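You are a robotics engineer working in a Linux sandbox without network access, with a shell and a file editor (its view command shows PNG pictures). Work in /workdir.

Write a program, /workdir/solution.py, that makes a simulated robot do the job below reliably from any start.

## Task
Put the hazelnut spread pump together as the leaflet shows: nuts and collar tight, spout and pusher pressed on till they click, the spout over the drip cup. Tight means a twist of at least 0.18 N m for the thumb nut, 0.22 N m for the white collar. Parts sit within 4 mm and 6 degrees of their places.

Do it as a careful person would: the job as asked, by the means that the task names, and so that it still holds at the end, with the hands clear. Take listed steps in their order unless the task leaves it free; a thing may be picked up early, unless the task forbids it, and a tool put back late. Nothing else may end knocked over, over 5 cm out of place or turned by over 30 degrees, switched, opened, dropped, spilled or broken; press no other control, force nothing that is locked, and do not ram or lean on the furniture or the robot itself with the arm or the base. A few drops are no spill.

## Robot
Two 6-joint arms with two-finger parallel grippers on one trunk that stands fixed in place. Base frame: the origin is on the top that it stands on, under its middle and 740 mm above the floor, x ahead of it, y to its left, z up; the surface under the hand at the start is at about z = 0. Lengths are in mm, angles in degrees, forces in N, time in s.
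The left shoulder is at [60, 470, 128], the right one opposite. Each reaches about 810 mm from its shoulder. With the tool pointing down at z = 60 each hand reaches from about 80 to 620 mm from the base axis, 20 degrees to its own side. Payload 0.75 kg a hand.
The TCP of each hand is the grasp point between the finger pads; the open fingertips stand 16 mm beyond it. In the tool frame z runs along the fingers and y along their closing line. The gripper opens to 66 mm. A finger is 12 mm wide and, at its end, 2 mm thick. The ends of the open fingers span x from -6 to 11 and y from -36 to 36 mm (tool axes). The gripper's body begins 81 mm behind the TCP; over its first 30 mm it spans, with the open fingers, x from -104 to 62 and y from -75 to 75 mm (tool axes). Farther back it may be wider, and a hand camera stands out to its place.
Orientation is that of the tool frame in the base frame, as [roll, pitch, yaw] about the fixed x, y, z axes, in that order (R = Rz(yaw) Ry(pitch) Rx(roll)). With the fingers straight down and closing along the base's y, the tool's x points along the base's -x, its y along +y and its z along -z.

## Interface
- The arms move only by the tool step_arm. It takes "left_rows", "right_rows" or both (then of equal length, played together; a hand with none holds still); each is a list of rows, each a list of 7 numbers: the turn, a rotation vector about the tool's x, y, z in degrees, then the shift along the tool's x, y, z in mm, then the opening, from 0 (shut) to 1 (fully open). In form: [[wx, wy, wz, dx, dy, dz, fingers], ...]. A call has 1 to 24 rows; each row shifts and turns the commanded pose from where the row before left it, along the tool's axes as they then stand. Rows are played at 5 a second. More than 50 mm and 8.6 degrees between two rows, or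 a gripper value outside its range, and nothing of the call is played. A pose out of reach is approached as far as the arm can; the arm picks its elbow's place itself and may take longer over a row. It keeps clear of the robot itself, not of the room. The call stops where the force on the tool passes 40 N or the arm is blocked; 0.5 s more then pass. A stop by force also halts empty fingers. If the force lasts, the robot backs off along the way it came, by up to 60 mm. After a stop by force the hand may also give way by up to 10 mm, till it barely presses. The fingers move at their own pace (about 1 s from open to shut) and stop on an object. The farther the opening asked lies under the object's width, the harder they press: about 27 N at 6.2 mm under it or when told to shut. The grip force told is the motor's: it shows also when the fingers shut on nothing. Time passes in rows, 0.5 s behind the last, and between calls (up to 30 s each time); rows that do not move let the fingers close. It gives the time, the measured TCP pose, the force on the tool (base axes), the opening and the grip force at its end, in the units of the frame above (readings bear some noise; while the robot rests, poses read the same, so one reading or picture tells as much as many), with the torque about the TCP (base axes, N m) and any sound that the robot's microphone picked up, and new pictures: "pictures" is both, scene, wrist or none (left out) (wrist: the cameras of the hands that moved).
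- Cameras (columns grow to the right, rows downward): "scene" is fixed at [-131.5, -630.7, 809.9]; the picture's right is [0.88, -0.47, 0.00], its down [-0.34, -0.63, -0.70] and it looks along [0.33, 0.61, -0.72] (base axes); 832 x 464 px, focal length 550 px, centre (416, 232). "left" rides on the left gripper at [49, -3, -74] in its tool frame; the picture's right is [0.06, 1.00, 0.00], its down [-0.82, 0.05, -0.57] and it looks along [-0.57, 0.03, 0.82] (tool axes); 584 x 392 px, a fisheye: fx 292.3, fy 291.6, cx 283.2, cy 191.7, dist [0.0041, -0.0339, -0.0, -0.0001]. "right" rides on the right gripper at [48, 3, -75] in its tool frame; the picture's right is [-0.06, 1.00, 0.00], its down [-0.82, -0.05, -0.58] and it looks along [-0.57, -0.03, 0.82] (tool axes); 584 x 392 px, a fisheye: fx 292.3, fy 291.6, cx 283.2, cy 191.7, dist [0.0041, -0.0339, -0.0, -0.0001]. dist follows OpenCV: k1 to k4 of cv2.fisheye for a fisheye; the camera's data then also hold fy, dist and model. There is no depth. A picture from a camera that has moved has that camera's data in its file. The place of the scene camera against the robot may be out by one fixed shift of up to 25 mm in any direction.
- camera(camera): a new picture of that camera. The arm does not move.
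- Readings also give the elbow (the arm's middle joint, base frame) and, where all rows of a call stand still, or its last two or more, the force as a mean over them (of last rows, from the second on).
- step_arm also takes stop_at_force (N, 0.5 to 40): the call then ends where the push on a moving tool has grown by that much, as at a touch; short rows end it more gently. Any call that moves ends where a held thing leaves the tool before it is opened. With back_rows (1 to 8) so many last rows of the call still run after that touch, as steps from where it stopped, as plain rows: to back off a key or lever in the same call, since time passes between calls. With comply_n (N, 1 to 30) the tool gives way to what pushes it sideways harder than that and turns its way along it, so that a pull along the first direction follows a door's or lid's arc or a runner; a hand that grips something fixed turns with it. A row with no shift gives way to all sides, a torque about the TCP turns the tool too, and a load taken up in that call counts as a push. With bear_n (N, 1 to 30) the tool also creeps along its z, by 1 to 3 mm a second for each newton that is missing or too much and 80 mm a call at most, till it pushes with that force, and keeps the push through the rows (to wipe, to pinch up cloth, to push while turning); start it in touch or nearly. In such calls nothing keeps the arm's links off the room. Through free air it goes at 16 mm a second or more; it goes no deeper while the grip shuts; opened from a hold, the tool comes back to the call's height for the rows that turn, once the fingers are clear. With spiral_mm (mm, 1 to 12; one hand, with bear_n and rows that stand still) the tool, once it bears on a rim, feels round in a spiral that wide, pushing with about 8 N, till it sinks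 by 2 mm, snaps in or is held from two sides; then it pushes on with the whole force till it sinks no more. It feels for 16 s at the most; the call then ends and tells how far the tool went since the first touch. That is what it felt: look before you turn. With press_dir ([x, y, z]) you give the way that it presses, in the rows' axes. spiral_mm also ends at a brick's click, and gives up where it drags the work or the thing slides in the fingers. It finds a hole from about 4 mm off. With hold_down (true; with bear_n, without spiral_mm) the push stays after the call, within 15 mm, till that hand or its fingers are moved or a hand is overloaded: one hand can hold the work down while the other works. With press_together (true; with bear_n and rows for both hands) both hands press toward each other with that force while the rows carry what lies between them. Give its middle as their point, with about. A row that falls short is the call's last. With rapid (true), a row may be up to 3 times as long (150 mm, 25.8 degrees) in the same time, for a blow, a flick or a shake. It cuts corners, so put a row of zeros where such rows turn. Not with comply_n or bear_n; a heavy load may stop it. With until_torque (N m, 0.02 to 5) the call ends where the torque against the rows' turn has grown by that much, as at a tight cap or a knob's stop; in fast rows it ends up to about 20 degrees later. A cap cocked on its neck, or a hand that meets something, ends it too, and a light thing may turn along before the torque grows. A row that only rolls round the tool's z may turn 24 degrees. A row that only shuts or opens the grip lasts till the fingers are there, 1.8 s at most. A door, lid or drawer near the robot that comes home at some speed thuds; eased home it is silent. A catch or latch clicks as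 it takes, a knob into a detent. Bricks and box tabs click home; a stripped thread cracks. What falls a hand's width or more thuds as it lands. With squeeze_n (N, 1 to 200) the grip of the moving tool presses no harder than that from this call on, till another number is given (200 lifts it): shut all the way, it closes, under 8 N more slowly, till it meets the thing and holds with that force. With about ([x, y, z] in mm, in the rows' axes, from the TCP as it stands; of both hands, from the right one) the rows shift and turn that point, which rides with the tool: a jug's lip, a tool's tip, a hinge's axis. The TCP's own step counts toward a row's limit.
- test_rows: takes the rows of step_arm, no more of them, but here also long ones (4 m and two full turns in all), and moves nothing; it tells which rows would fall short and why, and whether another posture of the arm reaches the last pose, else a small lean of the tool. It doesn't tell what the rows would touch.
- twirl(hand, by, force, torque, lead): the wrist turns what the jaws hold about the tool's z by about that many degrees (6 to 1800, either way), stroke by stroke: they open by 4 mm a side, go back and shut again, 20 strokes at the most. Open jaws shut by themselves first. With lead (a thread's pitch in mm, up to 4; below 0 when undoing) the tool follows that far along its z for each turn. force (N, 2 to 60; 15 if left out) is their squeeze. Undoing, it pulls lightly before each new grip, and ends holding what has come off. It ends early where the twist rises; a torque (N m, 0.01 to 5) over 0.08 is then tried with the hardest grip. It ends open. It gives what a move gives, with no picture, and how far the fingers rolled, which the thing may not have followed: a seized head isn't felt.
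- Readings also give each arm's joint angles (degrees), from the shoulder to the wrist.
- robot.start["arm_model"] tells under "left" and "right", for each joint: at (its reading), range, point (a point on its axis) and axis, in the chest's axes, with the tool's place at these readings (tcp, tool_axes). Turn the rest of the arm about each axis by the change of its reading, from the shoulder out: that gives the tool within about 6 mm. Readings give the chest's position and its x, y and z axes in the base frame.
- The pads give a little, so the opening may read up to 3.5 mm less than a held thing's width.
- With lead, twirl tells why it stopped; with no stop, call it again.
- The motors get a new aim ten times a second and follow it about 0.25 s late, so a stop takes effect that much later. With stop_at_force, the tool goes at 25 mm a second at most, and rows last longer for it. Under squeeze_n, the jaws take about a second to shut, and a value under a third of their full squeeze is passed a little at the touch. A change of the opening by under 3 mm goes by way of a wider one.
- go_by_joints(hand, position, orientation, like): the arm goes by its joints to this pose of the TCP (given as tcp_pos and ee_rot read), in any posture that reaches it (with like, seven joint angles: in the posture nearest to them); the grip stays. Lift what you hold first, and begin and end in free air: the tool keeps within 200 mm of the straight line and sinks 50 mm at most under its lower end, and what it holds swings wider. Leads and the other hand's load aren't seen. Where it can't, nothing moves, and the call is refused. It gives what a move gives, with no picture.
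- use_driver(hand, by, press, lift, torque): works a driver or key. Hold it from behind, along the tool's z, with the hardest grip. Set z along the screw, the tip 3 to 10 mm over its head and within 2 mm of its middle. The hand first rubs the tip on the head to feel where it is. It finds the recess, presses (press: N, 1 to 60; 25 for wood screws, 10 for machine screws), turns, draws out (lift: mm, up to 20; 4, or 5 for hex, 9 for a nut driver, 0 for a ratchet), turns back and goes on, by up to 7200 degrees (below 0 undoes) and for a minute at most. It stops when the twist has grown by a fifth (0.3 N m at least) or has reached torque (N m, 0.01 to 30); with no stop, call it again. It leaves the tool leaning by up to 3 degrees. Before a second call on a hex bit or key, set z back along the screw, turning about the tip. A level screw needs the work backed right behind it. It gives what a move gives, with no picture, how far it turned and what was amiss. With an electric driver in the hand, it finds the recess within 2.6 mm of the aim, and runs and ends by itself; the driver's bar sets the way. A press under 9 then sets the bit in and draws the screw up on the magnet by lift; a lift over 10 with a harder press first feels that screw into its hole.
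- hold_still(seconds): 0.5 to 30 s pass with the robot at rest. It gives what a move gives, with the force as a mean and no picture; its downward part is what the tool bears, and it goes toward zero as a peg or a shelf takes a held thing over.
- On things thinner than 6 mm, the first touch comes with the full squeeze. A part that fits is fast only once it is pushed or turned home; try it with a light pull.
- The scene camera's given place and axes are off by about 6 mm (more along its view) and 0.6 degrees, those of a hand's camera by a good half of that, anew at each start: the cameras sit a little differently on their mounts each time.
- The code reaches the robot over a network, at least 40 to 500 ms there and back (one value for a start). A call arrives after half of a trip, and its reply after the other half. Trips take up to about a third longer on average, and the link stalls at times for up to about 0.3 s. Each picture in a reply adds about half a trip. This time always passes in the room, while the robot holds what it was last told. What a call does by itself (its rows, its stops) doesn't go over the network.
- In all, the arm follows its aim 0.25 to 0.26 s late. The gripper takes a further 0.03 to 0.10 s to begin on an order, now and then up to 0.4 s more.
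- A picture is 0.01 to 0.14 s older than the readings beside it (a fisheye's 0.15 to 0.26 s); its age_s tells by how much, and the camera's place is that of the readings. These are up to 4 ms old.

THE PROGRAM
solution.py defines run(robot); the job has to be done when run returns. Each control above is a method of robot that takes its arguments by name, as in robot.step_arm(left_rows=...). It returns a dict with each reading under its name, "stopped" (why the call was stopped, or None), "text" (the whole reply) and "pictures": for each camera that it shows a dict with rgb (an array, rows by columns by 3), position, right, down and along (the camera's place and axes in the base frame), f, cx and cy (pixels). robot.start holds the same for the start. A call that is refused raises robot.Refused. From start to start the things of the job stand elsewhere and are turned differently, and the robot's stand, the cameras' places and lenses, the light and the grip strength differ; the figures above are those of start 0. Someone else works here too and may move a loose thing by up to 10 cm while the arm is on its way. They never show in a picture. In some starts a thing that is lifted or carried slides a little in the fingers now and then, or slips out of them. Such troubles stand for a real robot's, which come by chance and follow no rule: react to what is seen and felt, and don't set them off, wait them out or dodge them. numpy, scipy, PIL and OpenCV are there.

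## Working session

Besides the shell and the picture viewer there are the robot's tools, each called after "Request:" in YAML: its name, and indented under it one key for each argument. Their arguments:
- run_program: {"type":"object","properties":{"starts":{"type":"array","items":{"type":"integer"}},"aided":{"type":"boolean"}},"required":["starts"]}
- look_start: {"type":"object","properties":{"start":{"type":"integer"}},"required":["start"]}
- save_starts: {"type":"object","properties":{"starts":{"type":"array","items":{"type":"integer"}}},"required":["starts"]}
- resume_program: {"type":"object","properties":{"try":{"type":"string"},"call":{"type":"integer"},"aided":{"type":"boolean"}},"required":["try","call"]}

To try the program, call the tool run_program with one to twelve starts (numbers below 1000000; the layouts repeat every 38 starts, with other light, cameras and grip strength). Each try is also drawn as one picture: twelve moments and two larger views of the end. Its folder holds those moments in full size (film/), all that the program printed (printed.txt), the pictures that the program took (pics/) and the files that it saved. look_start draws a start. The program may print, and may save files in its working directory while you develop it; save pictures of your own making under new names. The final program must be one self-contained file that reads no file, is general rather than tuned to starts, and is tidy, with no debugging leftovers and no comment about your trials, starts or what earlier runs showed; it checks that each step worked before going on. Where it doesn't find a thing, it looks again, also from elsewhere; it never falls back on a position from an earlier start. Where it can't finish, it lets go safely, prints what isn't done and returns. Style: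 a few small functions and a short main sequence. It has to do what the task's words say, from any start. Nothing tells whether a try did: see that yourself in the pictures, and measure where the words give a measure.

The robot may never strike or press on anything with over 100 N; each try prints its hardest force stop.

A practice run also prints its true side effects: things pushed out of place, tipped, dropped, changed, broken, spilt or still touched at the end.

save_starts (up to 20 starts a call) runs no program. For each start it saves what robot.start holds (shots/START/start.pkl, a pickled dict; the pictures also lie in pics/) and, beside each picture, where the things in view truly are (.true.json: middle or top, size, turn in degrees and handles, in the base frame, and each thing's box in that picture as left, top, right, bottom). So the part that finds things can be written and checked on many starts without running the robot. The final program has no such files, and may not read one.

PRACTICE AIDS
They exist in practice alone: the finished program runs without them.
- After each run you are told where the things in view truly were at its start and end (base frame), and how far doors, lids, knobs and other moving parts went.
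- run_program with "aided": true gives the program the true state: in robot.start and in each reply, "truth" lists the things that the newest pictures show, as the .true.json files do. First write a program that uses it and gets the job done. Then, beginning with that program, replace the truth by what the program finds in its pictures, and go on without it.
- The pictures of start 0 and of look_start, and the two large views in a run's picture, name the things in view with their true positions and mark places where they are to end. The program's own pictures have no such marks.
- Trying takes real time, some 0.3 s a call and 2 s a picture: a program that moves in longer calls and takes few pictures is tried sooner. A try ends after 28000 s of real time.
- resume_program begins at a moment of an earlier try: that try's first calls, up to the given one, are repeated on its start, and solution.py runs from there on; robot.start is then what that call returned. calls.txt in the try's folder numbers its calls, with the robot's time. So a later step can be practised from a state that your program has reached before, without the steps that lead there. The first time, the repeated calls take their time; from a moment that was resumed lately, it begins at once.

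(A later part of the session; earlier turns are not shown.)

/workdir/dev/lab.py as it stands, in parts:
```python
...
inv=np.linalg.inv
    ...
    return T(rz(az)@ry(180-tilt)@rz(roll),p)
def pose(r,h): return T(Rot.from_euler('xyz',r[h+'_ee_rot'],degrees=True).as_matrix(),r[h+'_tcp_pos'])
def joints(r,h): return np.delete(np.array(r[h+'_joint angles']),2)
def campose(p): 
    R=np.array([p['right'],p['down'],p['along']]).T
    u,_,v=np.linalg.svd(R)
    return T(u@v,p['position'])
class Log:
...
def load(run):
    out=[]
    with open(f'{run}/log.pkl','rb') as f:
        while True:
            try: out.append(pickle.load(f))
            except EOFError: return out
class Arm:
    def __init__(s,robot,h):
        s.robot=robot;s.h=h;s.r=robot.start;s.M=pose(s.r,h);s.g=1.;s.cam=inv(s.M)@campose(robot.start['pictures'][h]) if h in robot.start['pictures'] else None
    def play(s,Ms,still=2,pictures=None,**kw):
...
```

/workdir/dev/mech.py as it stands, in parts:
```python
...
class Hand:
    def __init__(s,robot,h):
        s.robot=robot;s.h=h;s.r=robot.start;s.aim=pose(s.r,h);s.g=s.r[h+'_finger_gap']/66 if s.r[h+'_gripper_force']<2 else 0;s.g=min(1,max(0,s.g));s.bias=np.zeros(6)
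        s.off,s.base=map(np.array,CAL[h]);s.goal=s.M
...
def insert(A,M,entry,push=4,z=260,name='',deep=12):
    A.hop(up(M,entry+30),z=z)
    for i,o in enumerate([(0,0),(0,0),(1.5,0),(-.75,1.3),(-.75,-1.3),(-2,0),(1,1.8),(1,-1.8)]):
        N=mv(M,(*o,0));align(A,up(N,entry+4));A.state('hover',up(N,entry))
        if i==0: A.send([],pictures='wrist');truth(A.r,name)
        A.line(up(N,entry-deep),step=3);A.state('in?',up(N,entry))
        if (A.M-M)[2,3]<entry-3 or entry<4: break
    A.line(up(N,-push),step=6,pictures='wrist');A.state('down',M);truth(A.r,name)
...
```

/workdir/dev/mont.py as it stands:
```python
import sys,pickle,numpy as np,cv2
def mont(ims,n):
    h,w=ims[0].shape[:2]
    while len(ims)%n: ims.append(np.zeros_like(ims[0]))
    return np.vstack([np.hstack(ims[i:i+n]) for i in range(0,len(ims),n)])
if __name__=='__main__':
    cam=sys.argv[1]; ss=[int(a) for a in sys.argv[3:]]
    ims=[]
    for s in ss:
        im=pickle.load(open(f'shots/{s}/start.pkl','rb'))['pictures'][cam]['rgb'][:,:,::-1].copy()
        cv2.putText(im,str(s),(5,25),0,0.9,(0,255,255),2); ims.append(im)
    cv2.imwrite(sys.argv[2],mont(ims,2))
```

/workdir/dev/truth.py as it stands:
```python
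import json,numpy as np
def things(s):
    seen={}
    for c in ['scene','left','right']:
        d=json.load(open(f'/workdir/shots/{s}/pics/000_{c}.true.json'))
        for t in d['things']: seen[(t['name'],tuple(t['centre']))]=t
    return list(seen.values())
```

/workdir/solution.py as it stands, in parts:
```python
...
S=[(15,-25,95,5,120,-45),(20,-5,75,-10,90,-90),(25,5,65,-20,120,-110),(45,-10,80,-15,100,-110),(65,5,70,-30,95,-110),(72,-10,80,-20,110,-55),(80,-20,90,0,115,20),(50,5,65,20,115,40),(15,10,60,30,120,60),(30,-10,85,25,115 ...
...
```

View /tmp/a.png

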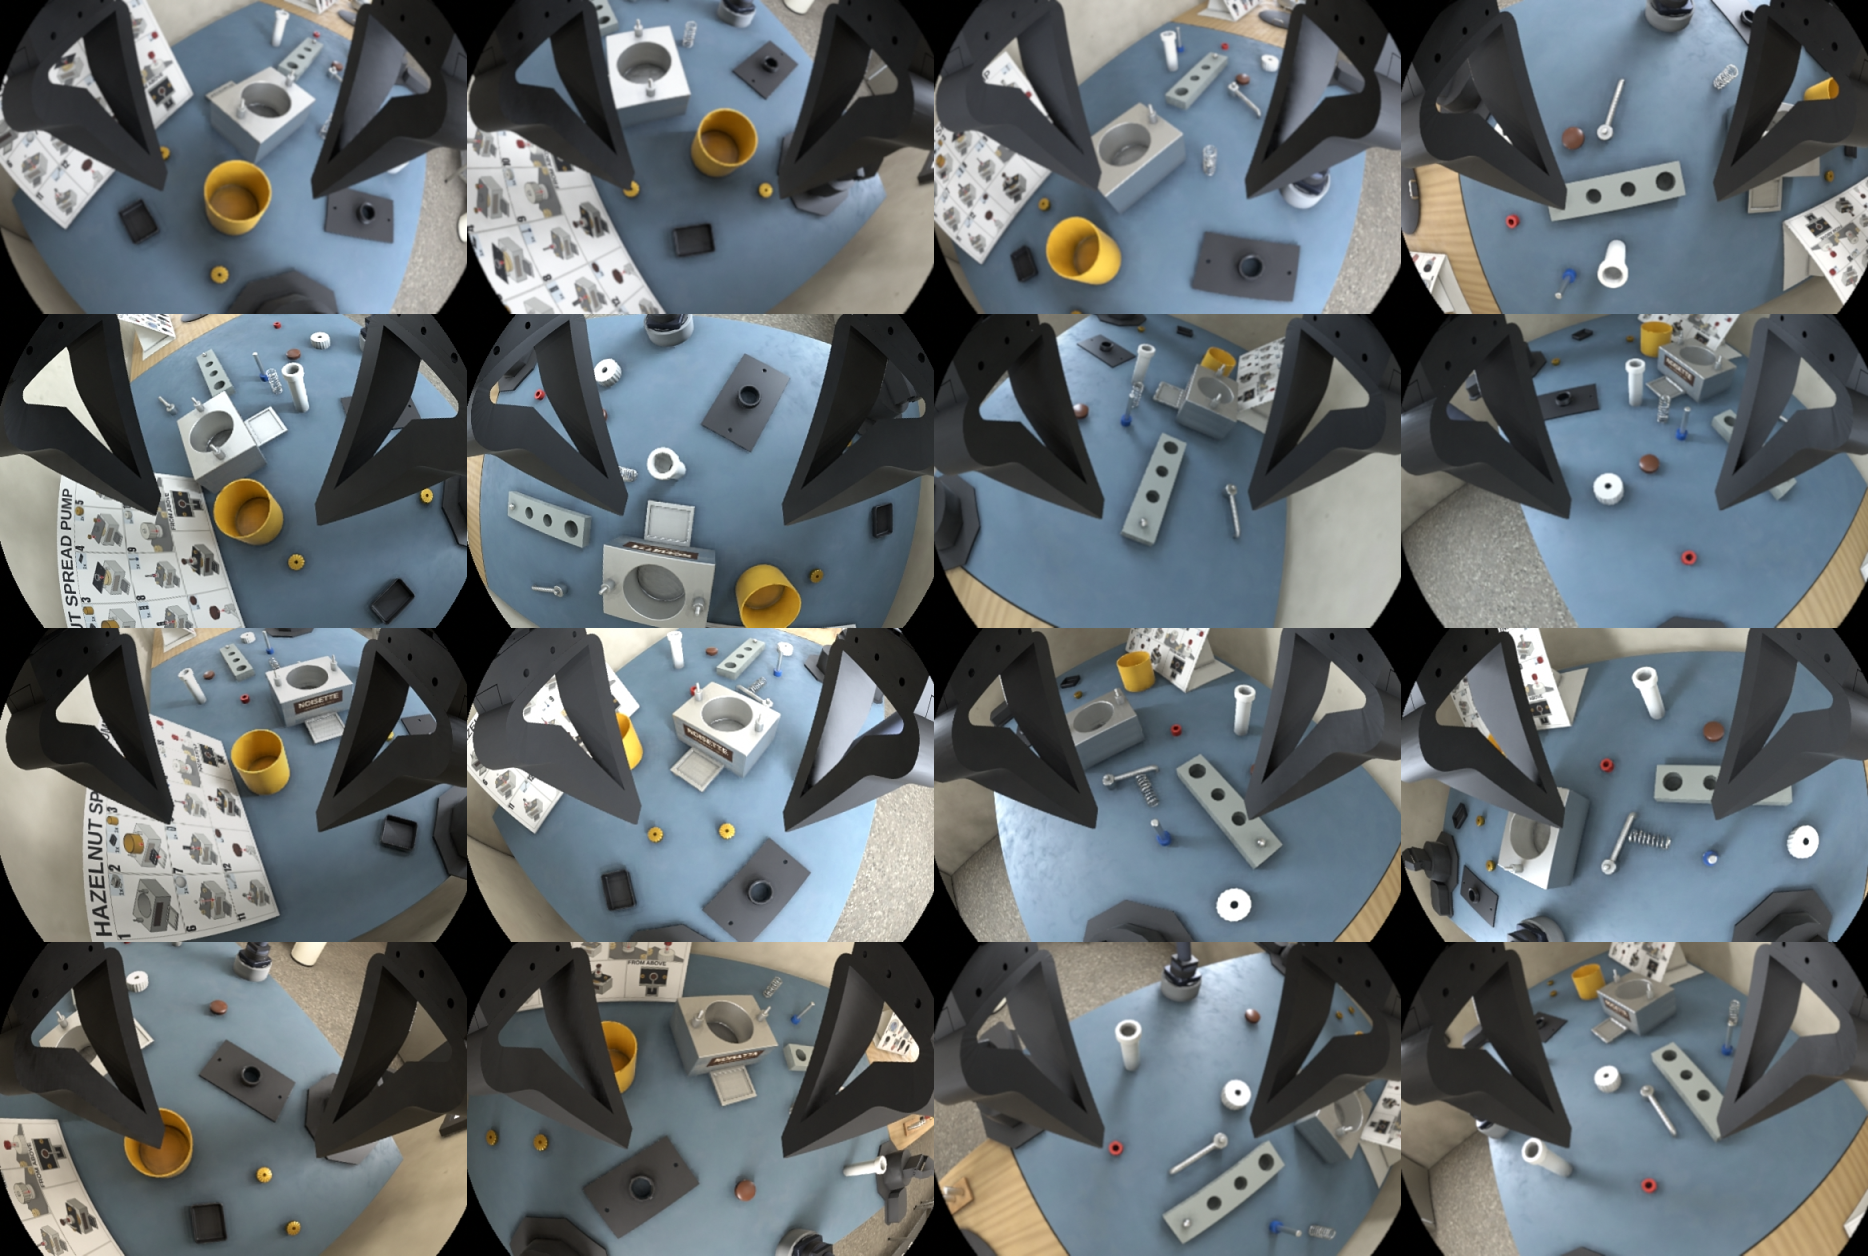

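```bash
mkdir -p /workdir/src; cd /workdir; cat > src/a_geometry.py <<'E'
"""Puts the hazelnut spread pump together as its leaflet shows.

The hand cameras survey the table and calibrate the arms. Then each part is
found, gripped, measured in the fingers, brought to its place and checked there.
Lengths are in mm, angles in degrees; a pose is a 4 x 4 matrix.
"""
import itertools

import cv2
import numpy as np
from numpy.linalg import inv, norm
from scipy.optimize import least_squares
from scipy.spatial.transform import Rotation


class Trouble(Exception):
    """A step did not work out."""


# ---------------------------------------------------------------- poses and arms

SIDES = {"left": 1, "right": -1}
UPPER_ARM, FOREARM, WRIST, CRANK = 305.94, 300.0, 199.7, 11.31
JOINT_RANGE = np.array([(-175, 175), (-104, 70), (2, 178), (-175, 175), (-105, 126), (-175, 175)])


def shift(x=0.0, y=0.0, z=0.0):
    pose = np.tile(np.eye(4), np.broadcast(x, y, z).shape + (1, 1))
    pose[..., 0, 3], pose[..., 1, 3], pose[..., 2, 3] = x, y, z
    return pose


def turn(axis, angle):
    i, j = {"x": (1, 2), "y": (2, 0), "z": (0, 1)}[axis]
    pose, angle = np.tile(np.eye(4), np.shape(angle) + (1, 1)), np.radians(angle)
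    pose[..., i, i] = pose[..., j, j] = np.cos(angle)
    pose[..., j, i], pose[..., i, j] = np.sin(angle), -np.sin(angle)
    return pose


def as_pose(steps):
    """Rotation vector and shift (six numbers) to a pose."""
    steps = np.array(steps, float)
    pose = shift(*steps[..., 3:].T)
    pose[..., :3, :3] = Rotation.from_rotvec(steps[..., :3], degrees=True).as_matrix()
    return pose


def as_steps(pose):
    return np.concatenate([Rotation.from_matrix(pose[..., :3, :3]).as_rotvec(degrees=True), pose[..., :3, 3]], -1)


def carry(pose, points):
    return np.asarray(points, float) @ np.swapaxes(pose[..., :3, :3], -1, -2) + (
        pose[:3, 3] if pose.ndim == 2 else pose[..., None, :3, 3])


def unit(vectors):
    return vectors / (norm(vectors, axis=-1, keepdims=True) + 1e-12)


def grid(*axes):
    return [a.ravel() for a in np.meshgrid(*axes, indexing="ij")]


def links(side, joints):
    """Poses of the elbow, the wrist and the tool."""
    q = np.moveaxis(np.asarray(joints, float), -1, 0)
    elbow = shift(60, 470 * side, 128) @ turn("z", -side * q[0]) @ turn("y", q[1]) @ shift(60, 0, 300)
    wrist = elbow @ turn("y", q[2]) @ turn("z", -side * q[3]) @ shift(z=FOREARM) @ turn("y", q[4])
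    return elbow, wrist, wrist @ turn("z", -side * q[5]) @ shift(z=WRIST)


def joints_for(side, tool):
    """Joint angles (elbow up) for tool poses, and the wrist's distance from the shoulder."""
    x, y, z = np.moveaxis(tool[..., :3, 3] - WRIST * tool[..., :3, 2] - (60, 470 * side, 128), -1, 0)
    reach = np.sqrt(x * x + y * y + z * z)
    d = np.clip(reach, 20, UPPER_ARM + FOREARM - 0.5)
    heading = np.degrees(np.arctan2(y, x))
    lean = np.degrees(np.arctan2(np.hypot(x, y), z) - np.arccos((UPPER_ARM**2 + d * d - FOREARM**2) / (2 * UPPER_ARM * d)))
    bend = 180 - np.degrees(np.arccos((UPPER_ARM**2 + FOREARM**2 - d * d) / (2 * UPPER_ARM * FOREARM)))
    rest = turn("y", -lean - bend) @ turn("z", -heading) @ tool
    wrist = np.degrees([-side * np.arctan2(rest[..., 1, 2], rest[..., 0, 2]), np.arccos(np.clip(rest[..., 2, 2], -1, 1)),
                        -side * np.arctan2(rest[..., 2, 1], -rest[..., 2, 0])])
    return np.stack([-side * heading, lean - CRANK, bend + CRANK, *wrist], -1), reach


class Arm:
    """An arm's kinematics, with the errors of its readings as far as they are known."""

    def __init__(self, name, reply):
        self.name, self.side, self.reply = name, SIDES[name], reply
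        self.shoulder = np.array([60.0, 470 * self.side, 128])
        self.errors = np.zeros(12)  # six joint offsets, the base's shift, the camera's turn
        picture = reply["pictures"][name]
        camera = shift(*picture["position"])
        camera[:3, :3] = Rotation.from_matrix(np.array([picture[k] for k in ("right", "down", "along")]).T).as_matrix()
        self.sighted = inv(self.reading()) @ camera

    def reading(self):
        pose = shift(*self.reply[self.name + "_tcp_pos"])
        pose[:3, :3] = Rotation.from_euler("xyz", self.reply[self.name + "_ee_rot"], degrees=True).as_matrix()
        return pose

    def joints(self):
        return joints_for(self.side, self.reading())[0]

    def gap(self):
        return self.reply[self.name + "_finger_gap"]

    def tool(self, joints=None):
        joints = self.joints() if joints is None else joints
        return shift(*self.errors[6:9]) @ links(self.side, joints + self.errors[:6])[2]

    def solve(self, tool):
        joints, reach = joints_for(self.side, shift(*-self.errors[6:9]) @ tool)
        return joints - self.errors[:6], reach

    def mount(self):
        return shift(z=8) @ as_pose([*self.errors[9:], 0, 0, -8]) @ self.sighted
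E
cat > src/c_camera.py <<'E'
# ---------------------------------------------------------------- pictures

FINGER_OUTLINE = np.array([(-28, 7, -56), (-2.4, -0.1, 15.7), (7.5, -0.1, 15.7), (7.5, 1.3, 15.7),
                           (19.5, 22, -38), (25.5, 25, -44), (25.5, 120, -44)])
FINGER_EDGES = np.array([[(7.5, -0.1, 15.7), (-2.4, -0.1, 15.7)], [(-2.4, -0.1, 15.7), (-17.6, 4.15, -26.7)],
                         [(7.5, 1.28, 15.7), (12.9, 13.6, -11.7)]])


def lookup(image, pixels):
    flat = pixels.reshape(-1, 2).astype(np.float32)
    padded = np.resize(flat, (len(flat) // 1000 + 1, 1000, 2))
    values = cv2.remap(image, padded, None, cv2.INTER_LINEAR)
    return values.reshape(-1, *image.shape[2:])[:len(flat)].reshape(pixels.shape[:-1] + image.shape[2:])


def slopes(rgb, blur):
    lab = cv2.GaussianBlur(cv2.cvtColor(rgb.astype(np.float32) / 255, cv2.COLOR_RGB2Lab), (0, 0), blur)
    dx, dy = (cv2.Sobel(lab, cv2.CV_32F, i, 1 - i) / 8 for i in (1, 0))
    return np.dstack([(dx * dx).sum(2), (dy * dy).sum(2), 2 * (dx * dy).sum(2)])


def contrast(slope, pixels, normals):
    """How much more the colour changes across an edge than along it."""
    xx, yy, xy = np.moveaxis(lookup(slope, pixels), -1, 0)
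    nx, ny = normals[..., 0], normals[..., 1]
    across = np.maximum(xx * nx * nx + yy * ny * ny + xy * nx * ny, 0)
    return np.maximum(np.sqrt(across) - np.sqrt(np.maximum(xx + yy - across, 0)), 0)


def nearest_edges(slope, pixels, normals, spread):
    """The way from each pixel to the likeliest edge along its normal, and that edge's weight."""
    way = np.arange(-3 * spread, 3 * spread + 0.01, 0.5 if spread > 1 else 0.25)
    sharp = contrast(slope, pixels[:, None] + way[:, None] * normals[:, None], normals[:, None])
    merit = sharp / (sharp + 6) * np.exp(-(way / spread) ** 2 / 4)
    merit[:, 1:-1] *= (sharp[:, 1:-1] >= sharp[:, :-2]) & (sharp[:, 1:-1] >= sharp[:, 2:])
    merit[:, [0, -1]] = 0
    best = merit.argmax(1)
    near = sharp**4 * (abs(way - way[best, None]) < 1.3) + 1e-12
    peak = sharp[np.arange(len(best)), best] * (best > 0)
    return (near * way).sum(1) / near.sum(1), (peak / (peak + 2)) ** 2


class Shot:
    """A hand camera's picture with the arm's state when it was taken."""

    def __init__(self, arm, picture):
        self.arm, self.joints, self.gap, self.rgb = arm, arm.joints(), arm.gap(), picture["rgb"]
        self.focal, self.centre = np.array([picture["f"], picture["fy"]]), np.array([picture["cx"], picture["cy"]])
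        self.lens = [*picture["dist"][::-1], 1]
        self.fine, self.coarse = slopes(self.rgb, 0.6), slopes(self.rgb, 1.5)
        self.mask_fingers()

    def camera(self):
        return self.arm.tool(self.joints) @ self.arm.mount()

    def pixels(self, points):
        """Where points, given in the camera's frame, show."""
        off = np.hypot(points[..., 0], points[..., 1]) + 1e-9
        angle = np.minimum(np.arctan2(off, points[..., 2]), 1.5)
        return points[..., :2] * (angle * np.polyval(self.lens, angle**2) / off)[..., None] * self.focal + self.centre

    def rays(self, pixels):
        flat = (pixels - self.centre) / self.focal
        angle = seen = norm(flat, axis=-1, keepdims=True)
        for _ in range(6):
            angle = seen / np.polyval(self.lens, angle**2)
        return np.concatenate([unit(flat) * np.sin(angle), np.cos(angle)], -1)

    def edge_pixels(self, points, tangents):
        """Pixels of edge points, the edges' normals there and the length that each point stands for."""
        pixels = self.pixels(points)
        along = (self.pixels(points + 0.01 * tangents) - pixels) * 100
        return pixels, unit(along)[..., ::-1] * (-1, 1), norm(along, axis=-1)

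    def mask_fingers(self):
        rows, columns = np.indices(self.rgb.shape[:2])
        hidden = (np.hypot(columns - self.centre[0], rows - self.centre[1]) > 1.04 * self.focal[0]).astype(np.uint8)
        for side in (1, -1):
            corners = (FINGER_OUTLINE + (0, self.gap / 2, 0)) * (1, side, 1)
            outline = self.pixels(carry(inv(self.arm.mount()), np.vstack(np.linspace(corners[:-1], corners[1:], 12, axis=1))))
            cv2.fillPoly(hidden, [np.vstack([outline, (outline[-1, 0], 900), (outline[0, 0], 900)]).round().astype(np.int32)], 1)
        hidden[[0, -1]] = hidden[:, [0, -1]] = 1
        self.clear = (cv2.dilate(hidden, np.ones((5, 5))) == 0).astype(np.float32)


def sight_camera(arm, shots):
    """Finds the camera's place on the gripper from the edges of the fingers."""
    shot, ends = shots[0], FINGER_EDGES + (0, np.median([s.gap for s in shots]) / 2, 0)
    ends = np.vstack([ends, ends * (1, -1, 1)])
    counts = (8, 30, 30) * 2
    points = np.vstack([a + np.outer(np.linspace(0.1, 0.9, n), b - a) for (a, b), n in zip(ends, counts)])
    tangents = np.repeat(ends[:, 1] - ends[:, 0], counts, 0)
    usual = np.median([s.rgb for s in shots], 0)
    fine, coarse = slopes(usual, 0.6), slopes(usual, 2)
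    view = inv(arm.sighted)
    normals = shot.edge_pixels(carry(view, points), tangents @ view[:3, :3].T)[1]
    tries = np.array(grid([0], [0], [0], *[np.arange(-15, 15.1, 1.25)] * 3)).T
    merit = contrast(coarse, shot.pixels(carry(view @ as_pose(tries), points)), normals)
    steps = tries[np.sqrt(merit).sum(1).argmax()]
    for spread in (3, 2, 1, 1):
        def place(x):
            return shot.pixels(carry(view @ as_pose(x), points))
        way, weight = nearest_edges(fine, place(steps), normals, spread)
        edges = place(steps) + way[:, None] * normals
        steps = least_squares(lambda x: np.r_[((place(x) - edges) * normals).sum(1) * weight, 2 * x[:3]],
                              steps, loss="cauchy", f_scale=0.4 * spread).x
    arm.sighted = inv(as_pose(steps)) @ arm.sighted
    for shot in shots:
        shot.mask_fingers()


ERROR_SPREAD = np.array([1, 0.5, 0.5, 2.5, 2.5, 2.5, 5, 5, 1, 0.3, 0.3, 0.3])


def shared_features(shots):
    """Pairs of pictures and the rays, in their cameras' frames, to spots that both show."""
    sift, found, pairs = cv2.SIFT_create(contrastThreshold=0.02), [], []
    for shot in shots:
        mask = cv2.erode(shot.clear.astype(np.uint8), np.ones((11, 11)))
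        spots, looks = sift.detectAndCompute(cv2.cvtColor(shot.rgb, cv2.COLOR_RGB2GRAY), mask)
        found.append((shot.rays(np.array([s.pt for s in spots]).reshape(-1, 2) - 0.25), looks))
    for (i, (rays_i, looks_i)), (j, (rays_j, looks_j)) in itertools.combinations(enumerate(found), 2):
        if min(len(rays_i), len(rays_j)) > 1:
            pairs += [(i, j, rays_i[a.queryIdx], rays_j[a.trainIdx])
                      for a, b in cv2.BFMatcher().knnMatch(looks_i, looks_j, 2) if a.distance < 0.7 * b.distance]
    return [np.array(column) for column in zip(*pairs)]


def calibrate(arms, shots):
    """Finds the errors of the arms' readings: with them, the rays to each shared spot meet."""
    first, second, rays_a, rays_b = shared_features(shots)

    def misses(errors):
        for arm, own in zip(arms, errors.reshape(2, -1)):
            arm.errors = own
        cameras = np.array([shot.camera() for shot in shots])
        a, b = (np.einsum("nij,nj->ni", cameras[k, :3, :3], rays) for k, rays in ((first, rays_a), (second, rays_b)))
        base = cameras[second, :3, 3] - cameras[first, :3, 3]
        a_side, b_side = np.cross(a, base), np.cross(b, base)
        return 290 * (a_side * b).sum(1) / np.sqrt((a_side**2 + b_side**2).sum(1) + 1)

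    errors, prior = np.zeros(24), np.diag(np.tile(ERROR_SPREAD, 2) ** -2.0) * 10
    for spread in np.repeat([16, 8, 4, 2, 1.2], 3):
        miss = misses(errors)
        slope = np.array([misses(errors + e) - miss for e in np.eye(24) * 0.01]) * 100
        weighted = slope / (1 + (miss / spread) ** 2) ** 2 / spread**2
        errors = errors - np.linalg.solve(weighted @ slope.T + prior, weighted @ miss + prior @ errors)
    return np.mean(abs(misses(errors)) < 1.5)
E
cat > dev/env.py <<'E'
import sys,glob,pickle,time,os
sys.path.insert(0,'/workdir/dev')
for f in sorted(glob.glob('/workdir/src/*.py')): exec(compile(open(f).read(),f,'exec'))
from lab import load
from mont import mont
from truth import things as truths
np.set_printoptions(precision=2,suppress=True,linewidth=200)
SURVEYS={s:f'/workdir/runs/014_start{s}' for s in (0,1,6,8,19,27,36)}|{s:f'/workdir/runs/015_start{s}' for s in (2,3,10,29,37)}
def shots_of(run,arms=None):
    L=load(run);arms=arms or [Arm(h,L[0][2]) for h in SIDES];S=[]
    for n,kw,r in L[1:]:
        for a in arms:
            if 'time' in r: a.reply=r
            if a.name in r.get('pictures',{}): S.append(Shot(a,r['pictures'][a.name]));S[-1].truth=r.get('truth')
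    return arms,S
E
cat > dev/t_cal.py <<'E'
from env import *
for s,run in SURVEYS.items():
    t=time.time();arms,S=shots_of(run);t1=time.time();d=[]
    for a in arms:
        m=a.sighted.copy();sight_camera(a,[x for x in S if x.arm is a]);d.append(as_steps(inv(m)@a.sighted))
    t2=time.time();n=len(shared_features(S)[0]);t3=time.time();ok=calibrate(arms,S)
    print(s,n,round(ok,2),np.round([t1-t,t2-t1,time.time()-t3],1))
    for a,e in zip(arms,d): print('   ',a.errors,e)
    pickle.dump([(a.errors,a.sighted) for a in arms],open(run+'/cal.pkl','wb'))
E
cd dev; OMP_NUM_THREADS=1 python3 t_cal.py
```

```text
0 10417 0.61 [ 3.3  2.6 14. ]
    [-0.18 -0.09  0.16  2.01 -2.23  1.95 -1.62  0.43 -0.18  0.13  0.1  -0.03] [-0.07  0.48 -0.09  2.09  7.18 -3.7 ]
    [-1.25 -0.05 -0.09  2.24  1.56  1.18  1.62 -0.43  0.18 -0.15  0.18  0.02] [-0.24 -0.08  0.27  1.92 -1.01  3.93]
1 9876 0.68 [ 3.3  2.5 12.7]
    [ 1.03  0.35 -0.28 -4.23 -1.69  0.66 -0.59 -1.82  0.24  0.12  0.14 -0.01] [-0.15  0.51  0.04 -2.11 -2.35 -1.  ]
    [ 0.65  0.4  -0.27 -1.07 -1.92 -0.59  0.59  1.82 -0.24 -0.12  0.09 -0.01] [-0.09  0.01 -0.06  0.08  0.41  2.21]
6 11234 0.78 [ 2.4  2.  16.2]
    [-0.91 -0.04 -0.06  3.12 -0.02 -1.25  0.42  1.58 -0.34  0.19  0.25  0.02] [ 0.21  0.15 -0.22 -1.53 -0.75 -0.38]
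    [-0.64 -0.17 -0.15  2.02  0.31  0.33 -0.42 -1.58  0.34 -0.16  0.19  0.  ] [-0.31  0.04  0.28  1.85  0.47  3.01]
8 13248 0.71 [ 2.4  2.4 14.9]
    [-0.49  0.11  0.49  0.56 -0.36  2.38  0.31 -0.09 -0.4   0.19  0.14 -0.03] [-0.25  0.1  -0.21 -0.98  1.47 -5.73]
    [-0.29  0.14 -0.01  1.69 -0.91  1.42 -0.31  0.09  0.4  -0.1   0.21  0.02] [-0.16 -0.11  0.24  3.27 -0.07  6.33]
19 12967 0.59 [ 2.5  2.1 16.5]
    [-1.06 -0.09 -0.37  2.26  3.06 -1.69  3.08  0.34  0.83  0.17  0.17  0.02] [-0.24  0.82  0.43  0.62 -0.3  -2.41]
    [ 0.97 -0.12  0.01 -2.28 -1.13  0.53 -3.08 -0.34 -0.83 -0.15  0.3   0.01] [ 0.17 -0.02  0.17 -1.05 -2.83  1.85]
27 11689 0.79 [ 2.6  2.2 13.8]
    [-1.7   0.11 -0.02  3.97 -0.37  0.32  2.91  1.75 -0.58  0.14  0.19 -0.  ] [ 0.01  0.5  -0.18  0.31 -1.58  4.35]
    [ 0.2  -0.2  -0.63  0.96 -1.18 -1.53 -2.91 -1.75  0.58 -0.16  0.07 -0.02] [ 0.03 -0.05 -0.03  0.71 -0.71  3.1 ]
36 11220 0.67 [ 2.4  2.4 15.1]
    [-0.11  0.24  0.16  0.   -0.19 -3.11  0.85 -1.31 -0.46  0.12  0.18  0.04] [ 0.05  0.61 -0.04 -1.79  1.04 -3.11]
    [ 0.45 -0.07 -0.22 -1.56  1.12 -0.09 -0.85  1.31  0.46 -0.23  0.26 -0.  ] [ 0.05 -0.   -0.22  0.71 -0.63 -5.03]
2 10901 0.62 [ 2.3  2.4 13.9]
    [-0.44  0.04  0.3  -0.03  0.32 -2.27  0.8  -0.14  0.08  0.19  0.24  0.03] [ 0.07  0.46 -0.16  5.59  0.96  3.06]
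    [ 0.08  0.15  0.07  1.36 -2.37 -2.09 -0.8   0.14 -0.08 -0.06  0.15 -0.03] [-0.16 -0.19 -0.14  1.95  2.24  7.96]
3 14381 0.62 [ 2.5  2.1 14.1]
    [ 0.93 -0.27 -0.11 -4.71  1.24 -4.34 -2.48 -1.51 -1.22  0.12  0.14  0.06] [-0.03  0.23  0.08  5.18  1.33 -1.19]
    [-0.7  -0.08 -0.95  3.07  1.96 -2.16  2.48  1.51  1.22 -0.12  0.19 -0.03] [-0.15 -0.03 -0.39  5.42  0.98 -1.74]
10 9346 0.73 [ 2.4  2.3 11.6]
    [ 0.61 -0.36 -0.33 -0.78 -1.15 -3.55 -2.24  0.04 -0.22  0.23  0.15  0.05] [-0.4   0.32  0.   -1.48 -0.03  5.45]
    [-0.86 -0.38 -0.42  1.85  2.05 -0.97  2.24 -0.04  0.22 -0.22  0.04 -0.01] [-0.02 -0.08  0.16  1.84 -1.08  0.45]
29 9212 0.73 [ 2.2  2.2 11.6]
    [ 0.48  0.03 -0.42 -0.46 -1.44 -2.98 -1.23 -0.51  0.28  0.14  0.09  0.04] [-0.39  0.23  0.03 -1.54  3.5   3.61]
    [-0.32 -0.12  0.2  -0.66 -0.17  1.89  1.23  0.51 -0.28 -0.1   0.09  0.03] [-0.02 -0.37  0.51  2.32 -1.44  1.42]
37 8189 0.69 [ 2.4  2.2 11. ]
    [-0.32  0.34 -0.23  1.55  0.29  3.83 -0.46  0.5   0.    0.17  0.18 -0.06] [-0.39  0.48  0.07 -2.12 -0.49  1.55]
    [-0.63  0.11  0.06  2.07  0.11  0.23  0.46 -0.5  -0.   -0.11  0.    0.  ] [-0.02 -0.17  0.21  3.66 -4.11  4.12]
```

```bash
cd /workdir; ls; ls src dev runs; cat src/a_geometry.py
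```

```text
dev
pics
runs
shots
solution.py
src
start0
dev:
__pycache__
boxfit.py
bundle0.py
cover.py
cover2.py
dim.json
drift.py
env.py
errfit.py
errfit2.py
fing.py
fit1.py
lab.py
layouts.py
mech.py
mont.py
sheet.py
show1.py
t_cal.py
truth.py
vis0.py

runs:
002_start1
004_start0
005_start0
006_start0
007_start0
008_start0
009_start0
010_start0
011_start0
012_start0
013_start0
014_start0
014_start1
014_start10
014_start19
014_start2
014_start27
014_start29
014_start3
014_start36
014_start37
014_start6
014_start8
015_start10
015_start2
015_start29
015_start3
015_start37

src:
a_geometry.py
c_camera.py
"""Puts the hazelnut spread pump together as its leaflet shows.

The hand cameras survey the table and calibrate the arms. Then each part is
found, gripped, measured in the fingers, brought to its place and checked there.
Lengths are in mm, angles in degrees; a pose is a 4 x 4 matrix.
"""
import itertools

import cv2
import numpy as np
from numpy.linalg import inv, norm
from scipy.optimize import least_squares
from scipy.spatial.transform import Rotation


class Trouble(Exception):
    """A step did not work out."""


# ---------------------------------------------------------------- poses and arms

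SIDES = {"left": 1, "right": -1}
UPPER_ARM, FOREARM, WRIST, CRANK = 305.94, 300.0, 199.7, 11.31
JOINT_RANGE = np.array([(-175, 175), (-104, 70), (2, 178), (-175, 175), (-105, 126), (-175, 175)])


def shift(x=0.0, y=0.0, z=0.0):
    pose = np.tile(np.eye(4), np.broadcast(x, y, z).shape + (1, 1))
    pose[..., 0, 3], pose[..., 1, 3], pose[..., 2, 3] = x, y, z
    return pose


def turn(axis, angle):
    i, j = {"x": (1, 2), "y": (2, 0), "z": (0, 1)}[axis]
    pose, angle = np.tile(np.eye(4), np.shape(angle) + (1, 1)), np.radians(angle)
    pose[..., i, i] = pose[..., j, j] = np.cos(angle)
    pose[..., j, i], pose[..., i, j] = np.sin(angle), -np.sin(angle)
    return pose


def as_pose(steps):
    """Rotation vector and shift (six numbers) to a pose."""
    steps = np.array(steps, float)
    pose = shift(*steps[..., 3:].T)
    pose[..., :3, :3] = Rotation.from_rotvec(steps[..., :3], degrees=True).as_matrix()
    return pose


def as_steps(pose):
    return np.concatenate([Rotation.from_matrix(pose[..., :3, :3]).as_rotvec(degrees=True), pose[..., :3, 3]], -1)


def carry(pose, points):
    return np.asarray(points, float) @ np.swapaxes(pose[..., :3, :3], -1, -2) + (
        pose[:3, 3] if pose.ndim == 2 else pose[..., None, :3, 3])


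def unit(vectors):
    return vectors / (norm(vectors, axis=-1, keepdims=True) + 1e-12)


def grid(*axes):
    return [a.ravel() for a in np.meshgrid(*axes, indexing="ij")]


def links(side, joints):
    """Poses of the elbow, the wrist and the tool."""
    q = np.moveaxis(np.asarray(joints, float), -1, 0)
    elbow = shift(60, 470 * side, 128) @ turn("z", -side * q[0]) @ turn("y", q[1]) @ shift(60, 0, 300)
    wrist = elbow @ turn("y", q[2]) @ turn("z", -side * q[3]) @ shift(z=FOREARM) @ turn("y", q[4])
    return elbow, wrist, wrist @ turn("z", -side * q[5]) @ shift(z=WRIST)


def joints_for(side, tool):
    """Joint angles (elbow up) for tool poses, and the wrist's distance from the shoulder."""
    x, y, z = np.moveaxis(tool[..., :3, 3] - WRIST * tool[..., :3, 2] - (60, 470 * side, 128), -1, 0)
    reach = np.sqrt(x * x + y * y + z * z)
    d = np.clip(reach, 20, UPPER_ARM + FOREARM - 0.5)
    heading = np.degrees(np.arctan2(y, x))
    lean = np.degrees(np.arctan2(np.hypot(x, y), z) - np.arccos((UPPER_ARM**2 + d * d - FOREARM**2) / (2 * UPPER_ARM * d)))
    bend = 180 - np.degrees(np.arccos((UPPER_ARM**2 + FOREARM**2 - d * d) / (2 * UPPER_ARM * FOREARM)))
    rest = turn("y", -lean - bend) @ turn("z", -heading) @ tool
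    wrist = np.degrees([-side * np.arctan2(rest[..., 1, 2], rest[..., 0, 2]), np.arccos(np.clip(rest[..., 2, 2], -1, 1)),
                        -side * np.arctan2(rest[..., 2, 1], -rest[..., 2, 0])])
    return np.stack([-side * heading, lean - CRANK, bend + CRANK, *wrist], -1), reach


class Arm:
    """An arm's kinematics, with the errors of its readings as far as they are known."""

    def __init__(self, name, reply):
        self.name, self.side, self.reply = name, SIDES[name], reply
        self.shoulder = np.array([60.0, 470 * self.side, 128])
        self.errors = np.zeros(12)  # six joint offsets, the base's shift, the camera's turn
        picture = reply["pictures"][name]
        camera = shift(*picture["position"])
        camera[:3, :3] = Rotation.from_matrix(np.array([picture[k] for k in ("right", "down", "along")]).T).as_matrix()
        self.sighted = inv(self.reading()) @ camera

    def reading(self):
        pose = shift(*self.reply[self.name + "_tcp_pos"])
        pose[:3, :3] = Rotation.from_euler("xyz", self.reply[self.name + "_ee_rot"], degrees=True).as_matrix()
        return pose

    def joints(self):
        return joints_for(self.side, self.reading())[0]

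    def gap(self):
        return self.reply[self.name + "_finger_gap"]

    def tool(self, joints=None):
        joints = self.joints() if joints is None else joints
        return shift(*self.errors[6:9]) @ links(self.side, joints + self.errors[:6])[2]

    def solve(self, tool):
        joints, reach = joints_for(self.side, shift(*-self.errors[6:9]) @ tool)
        return joints - self.errors[:6], reach

    def mount(self):
        return shift(z=8) @ as_pose([*self.errors[9:], 0, 0, -8]) @ self.sighted
```

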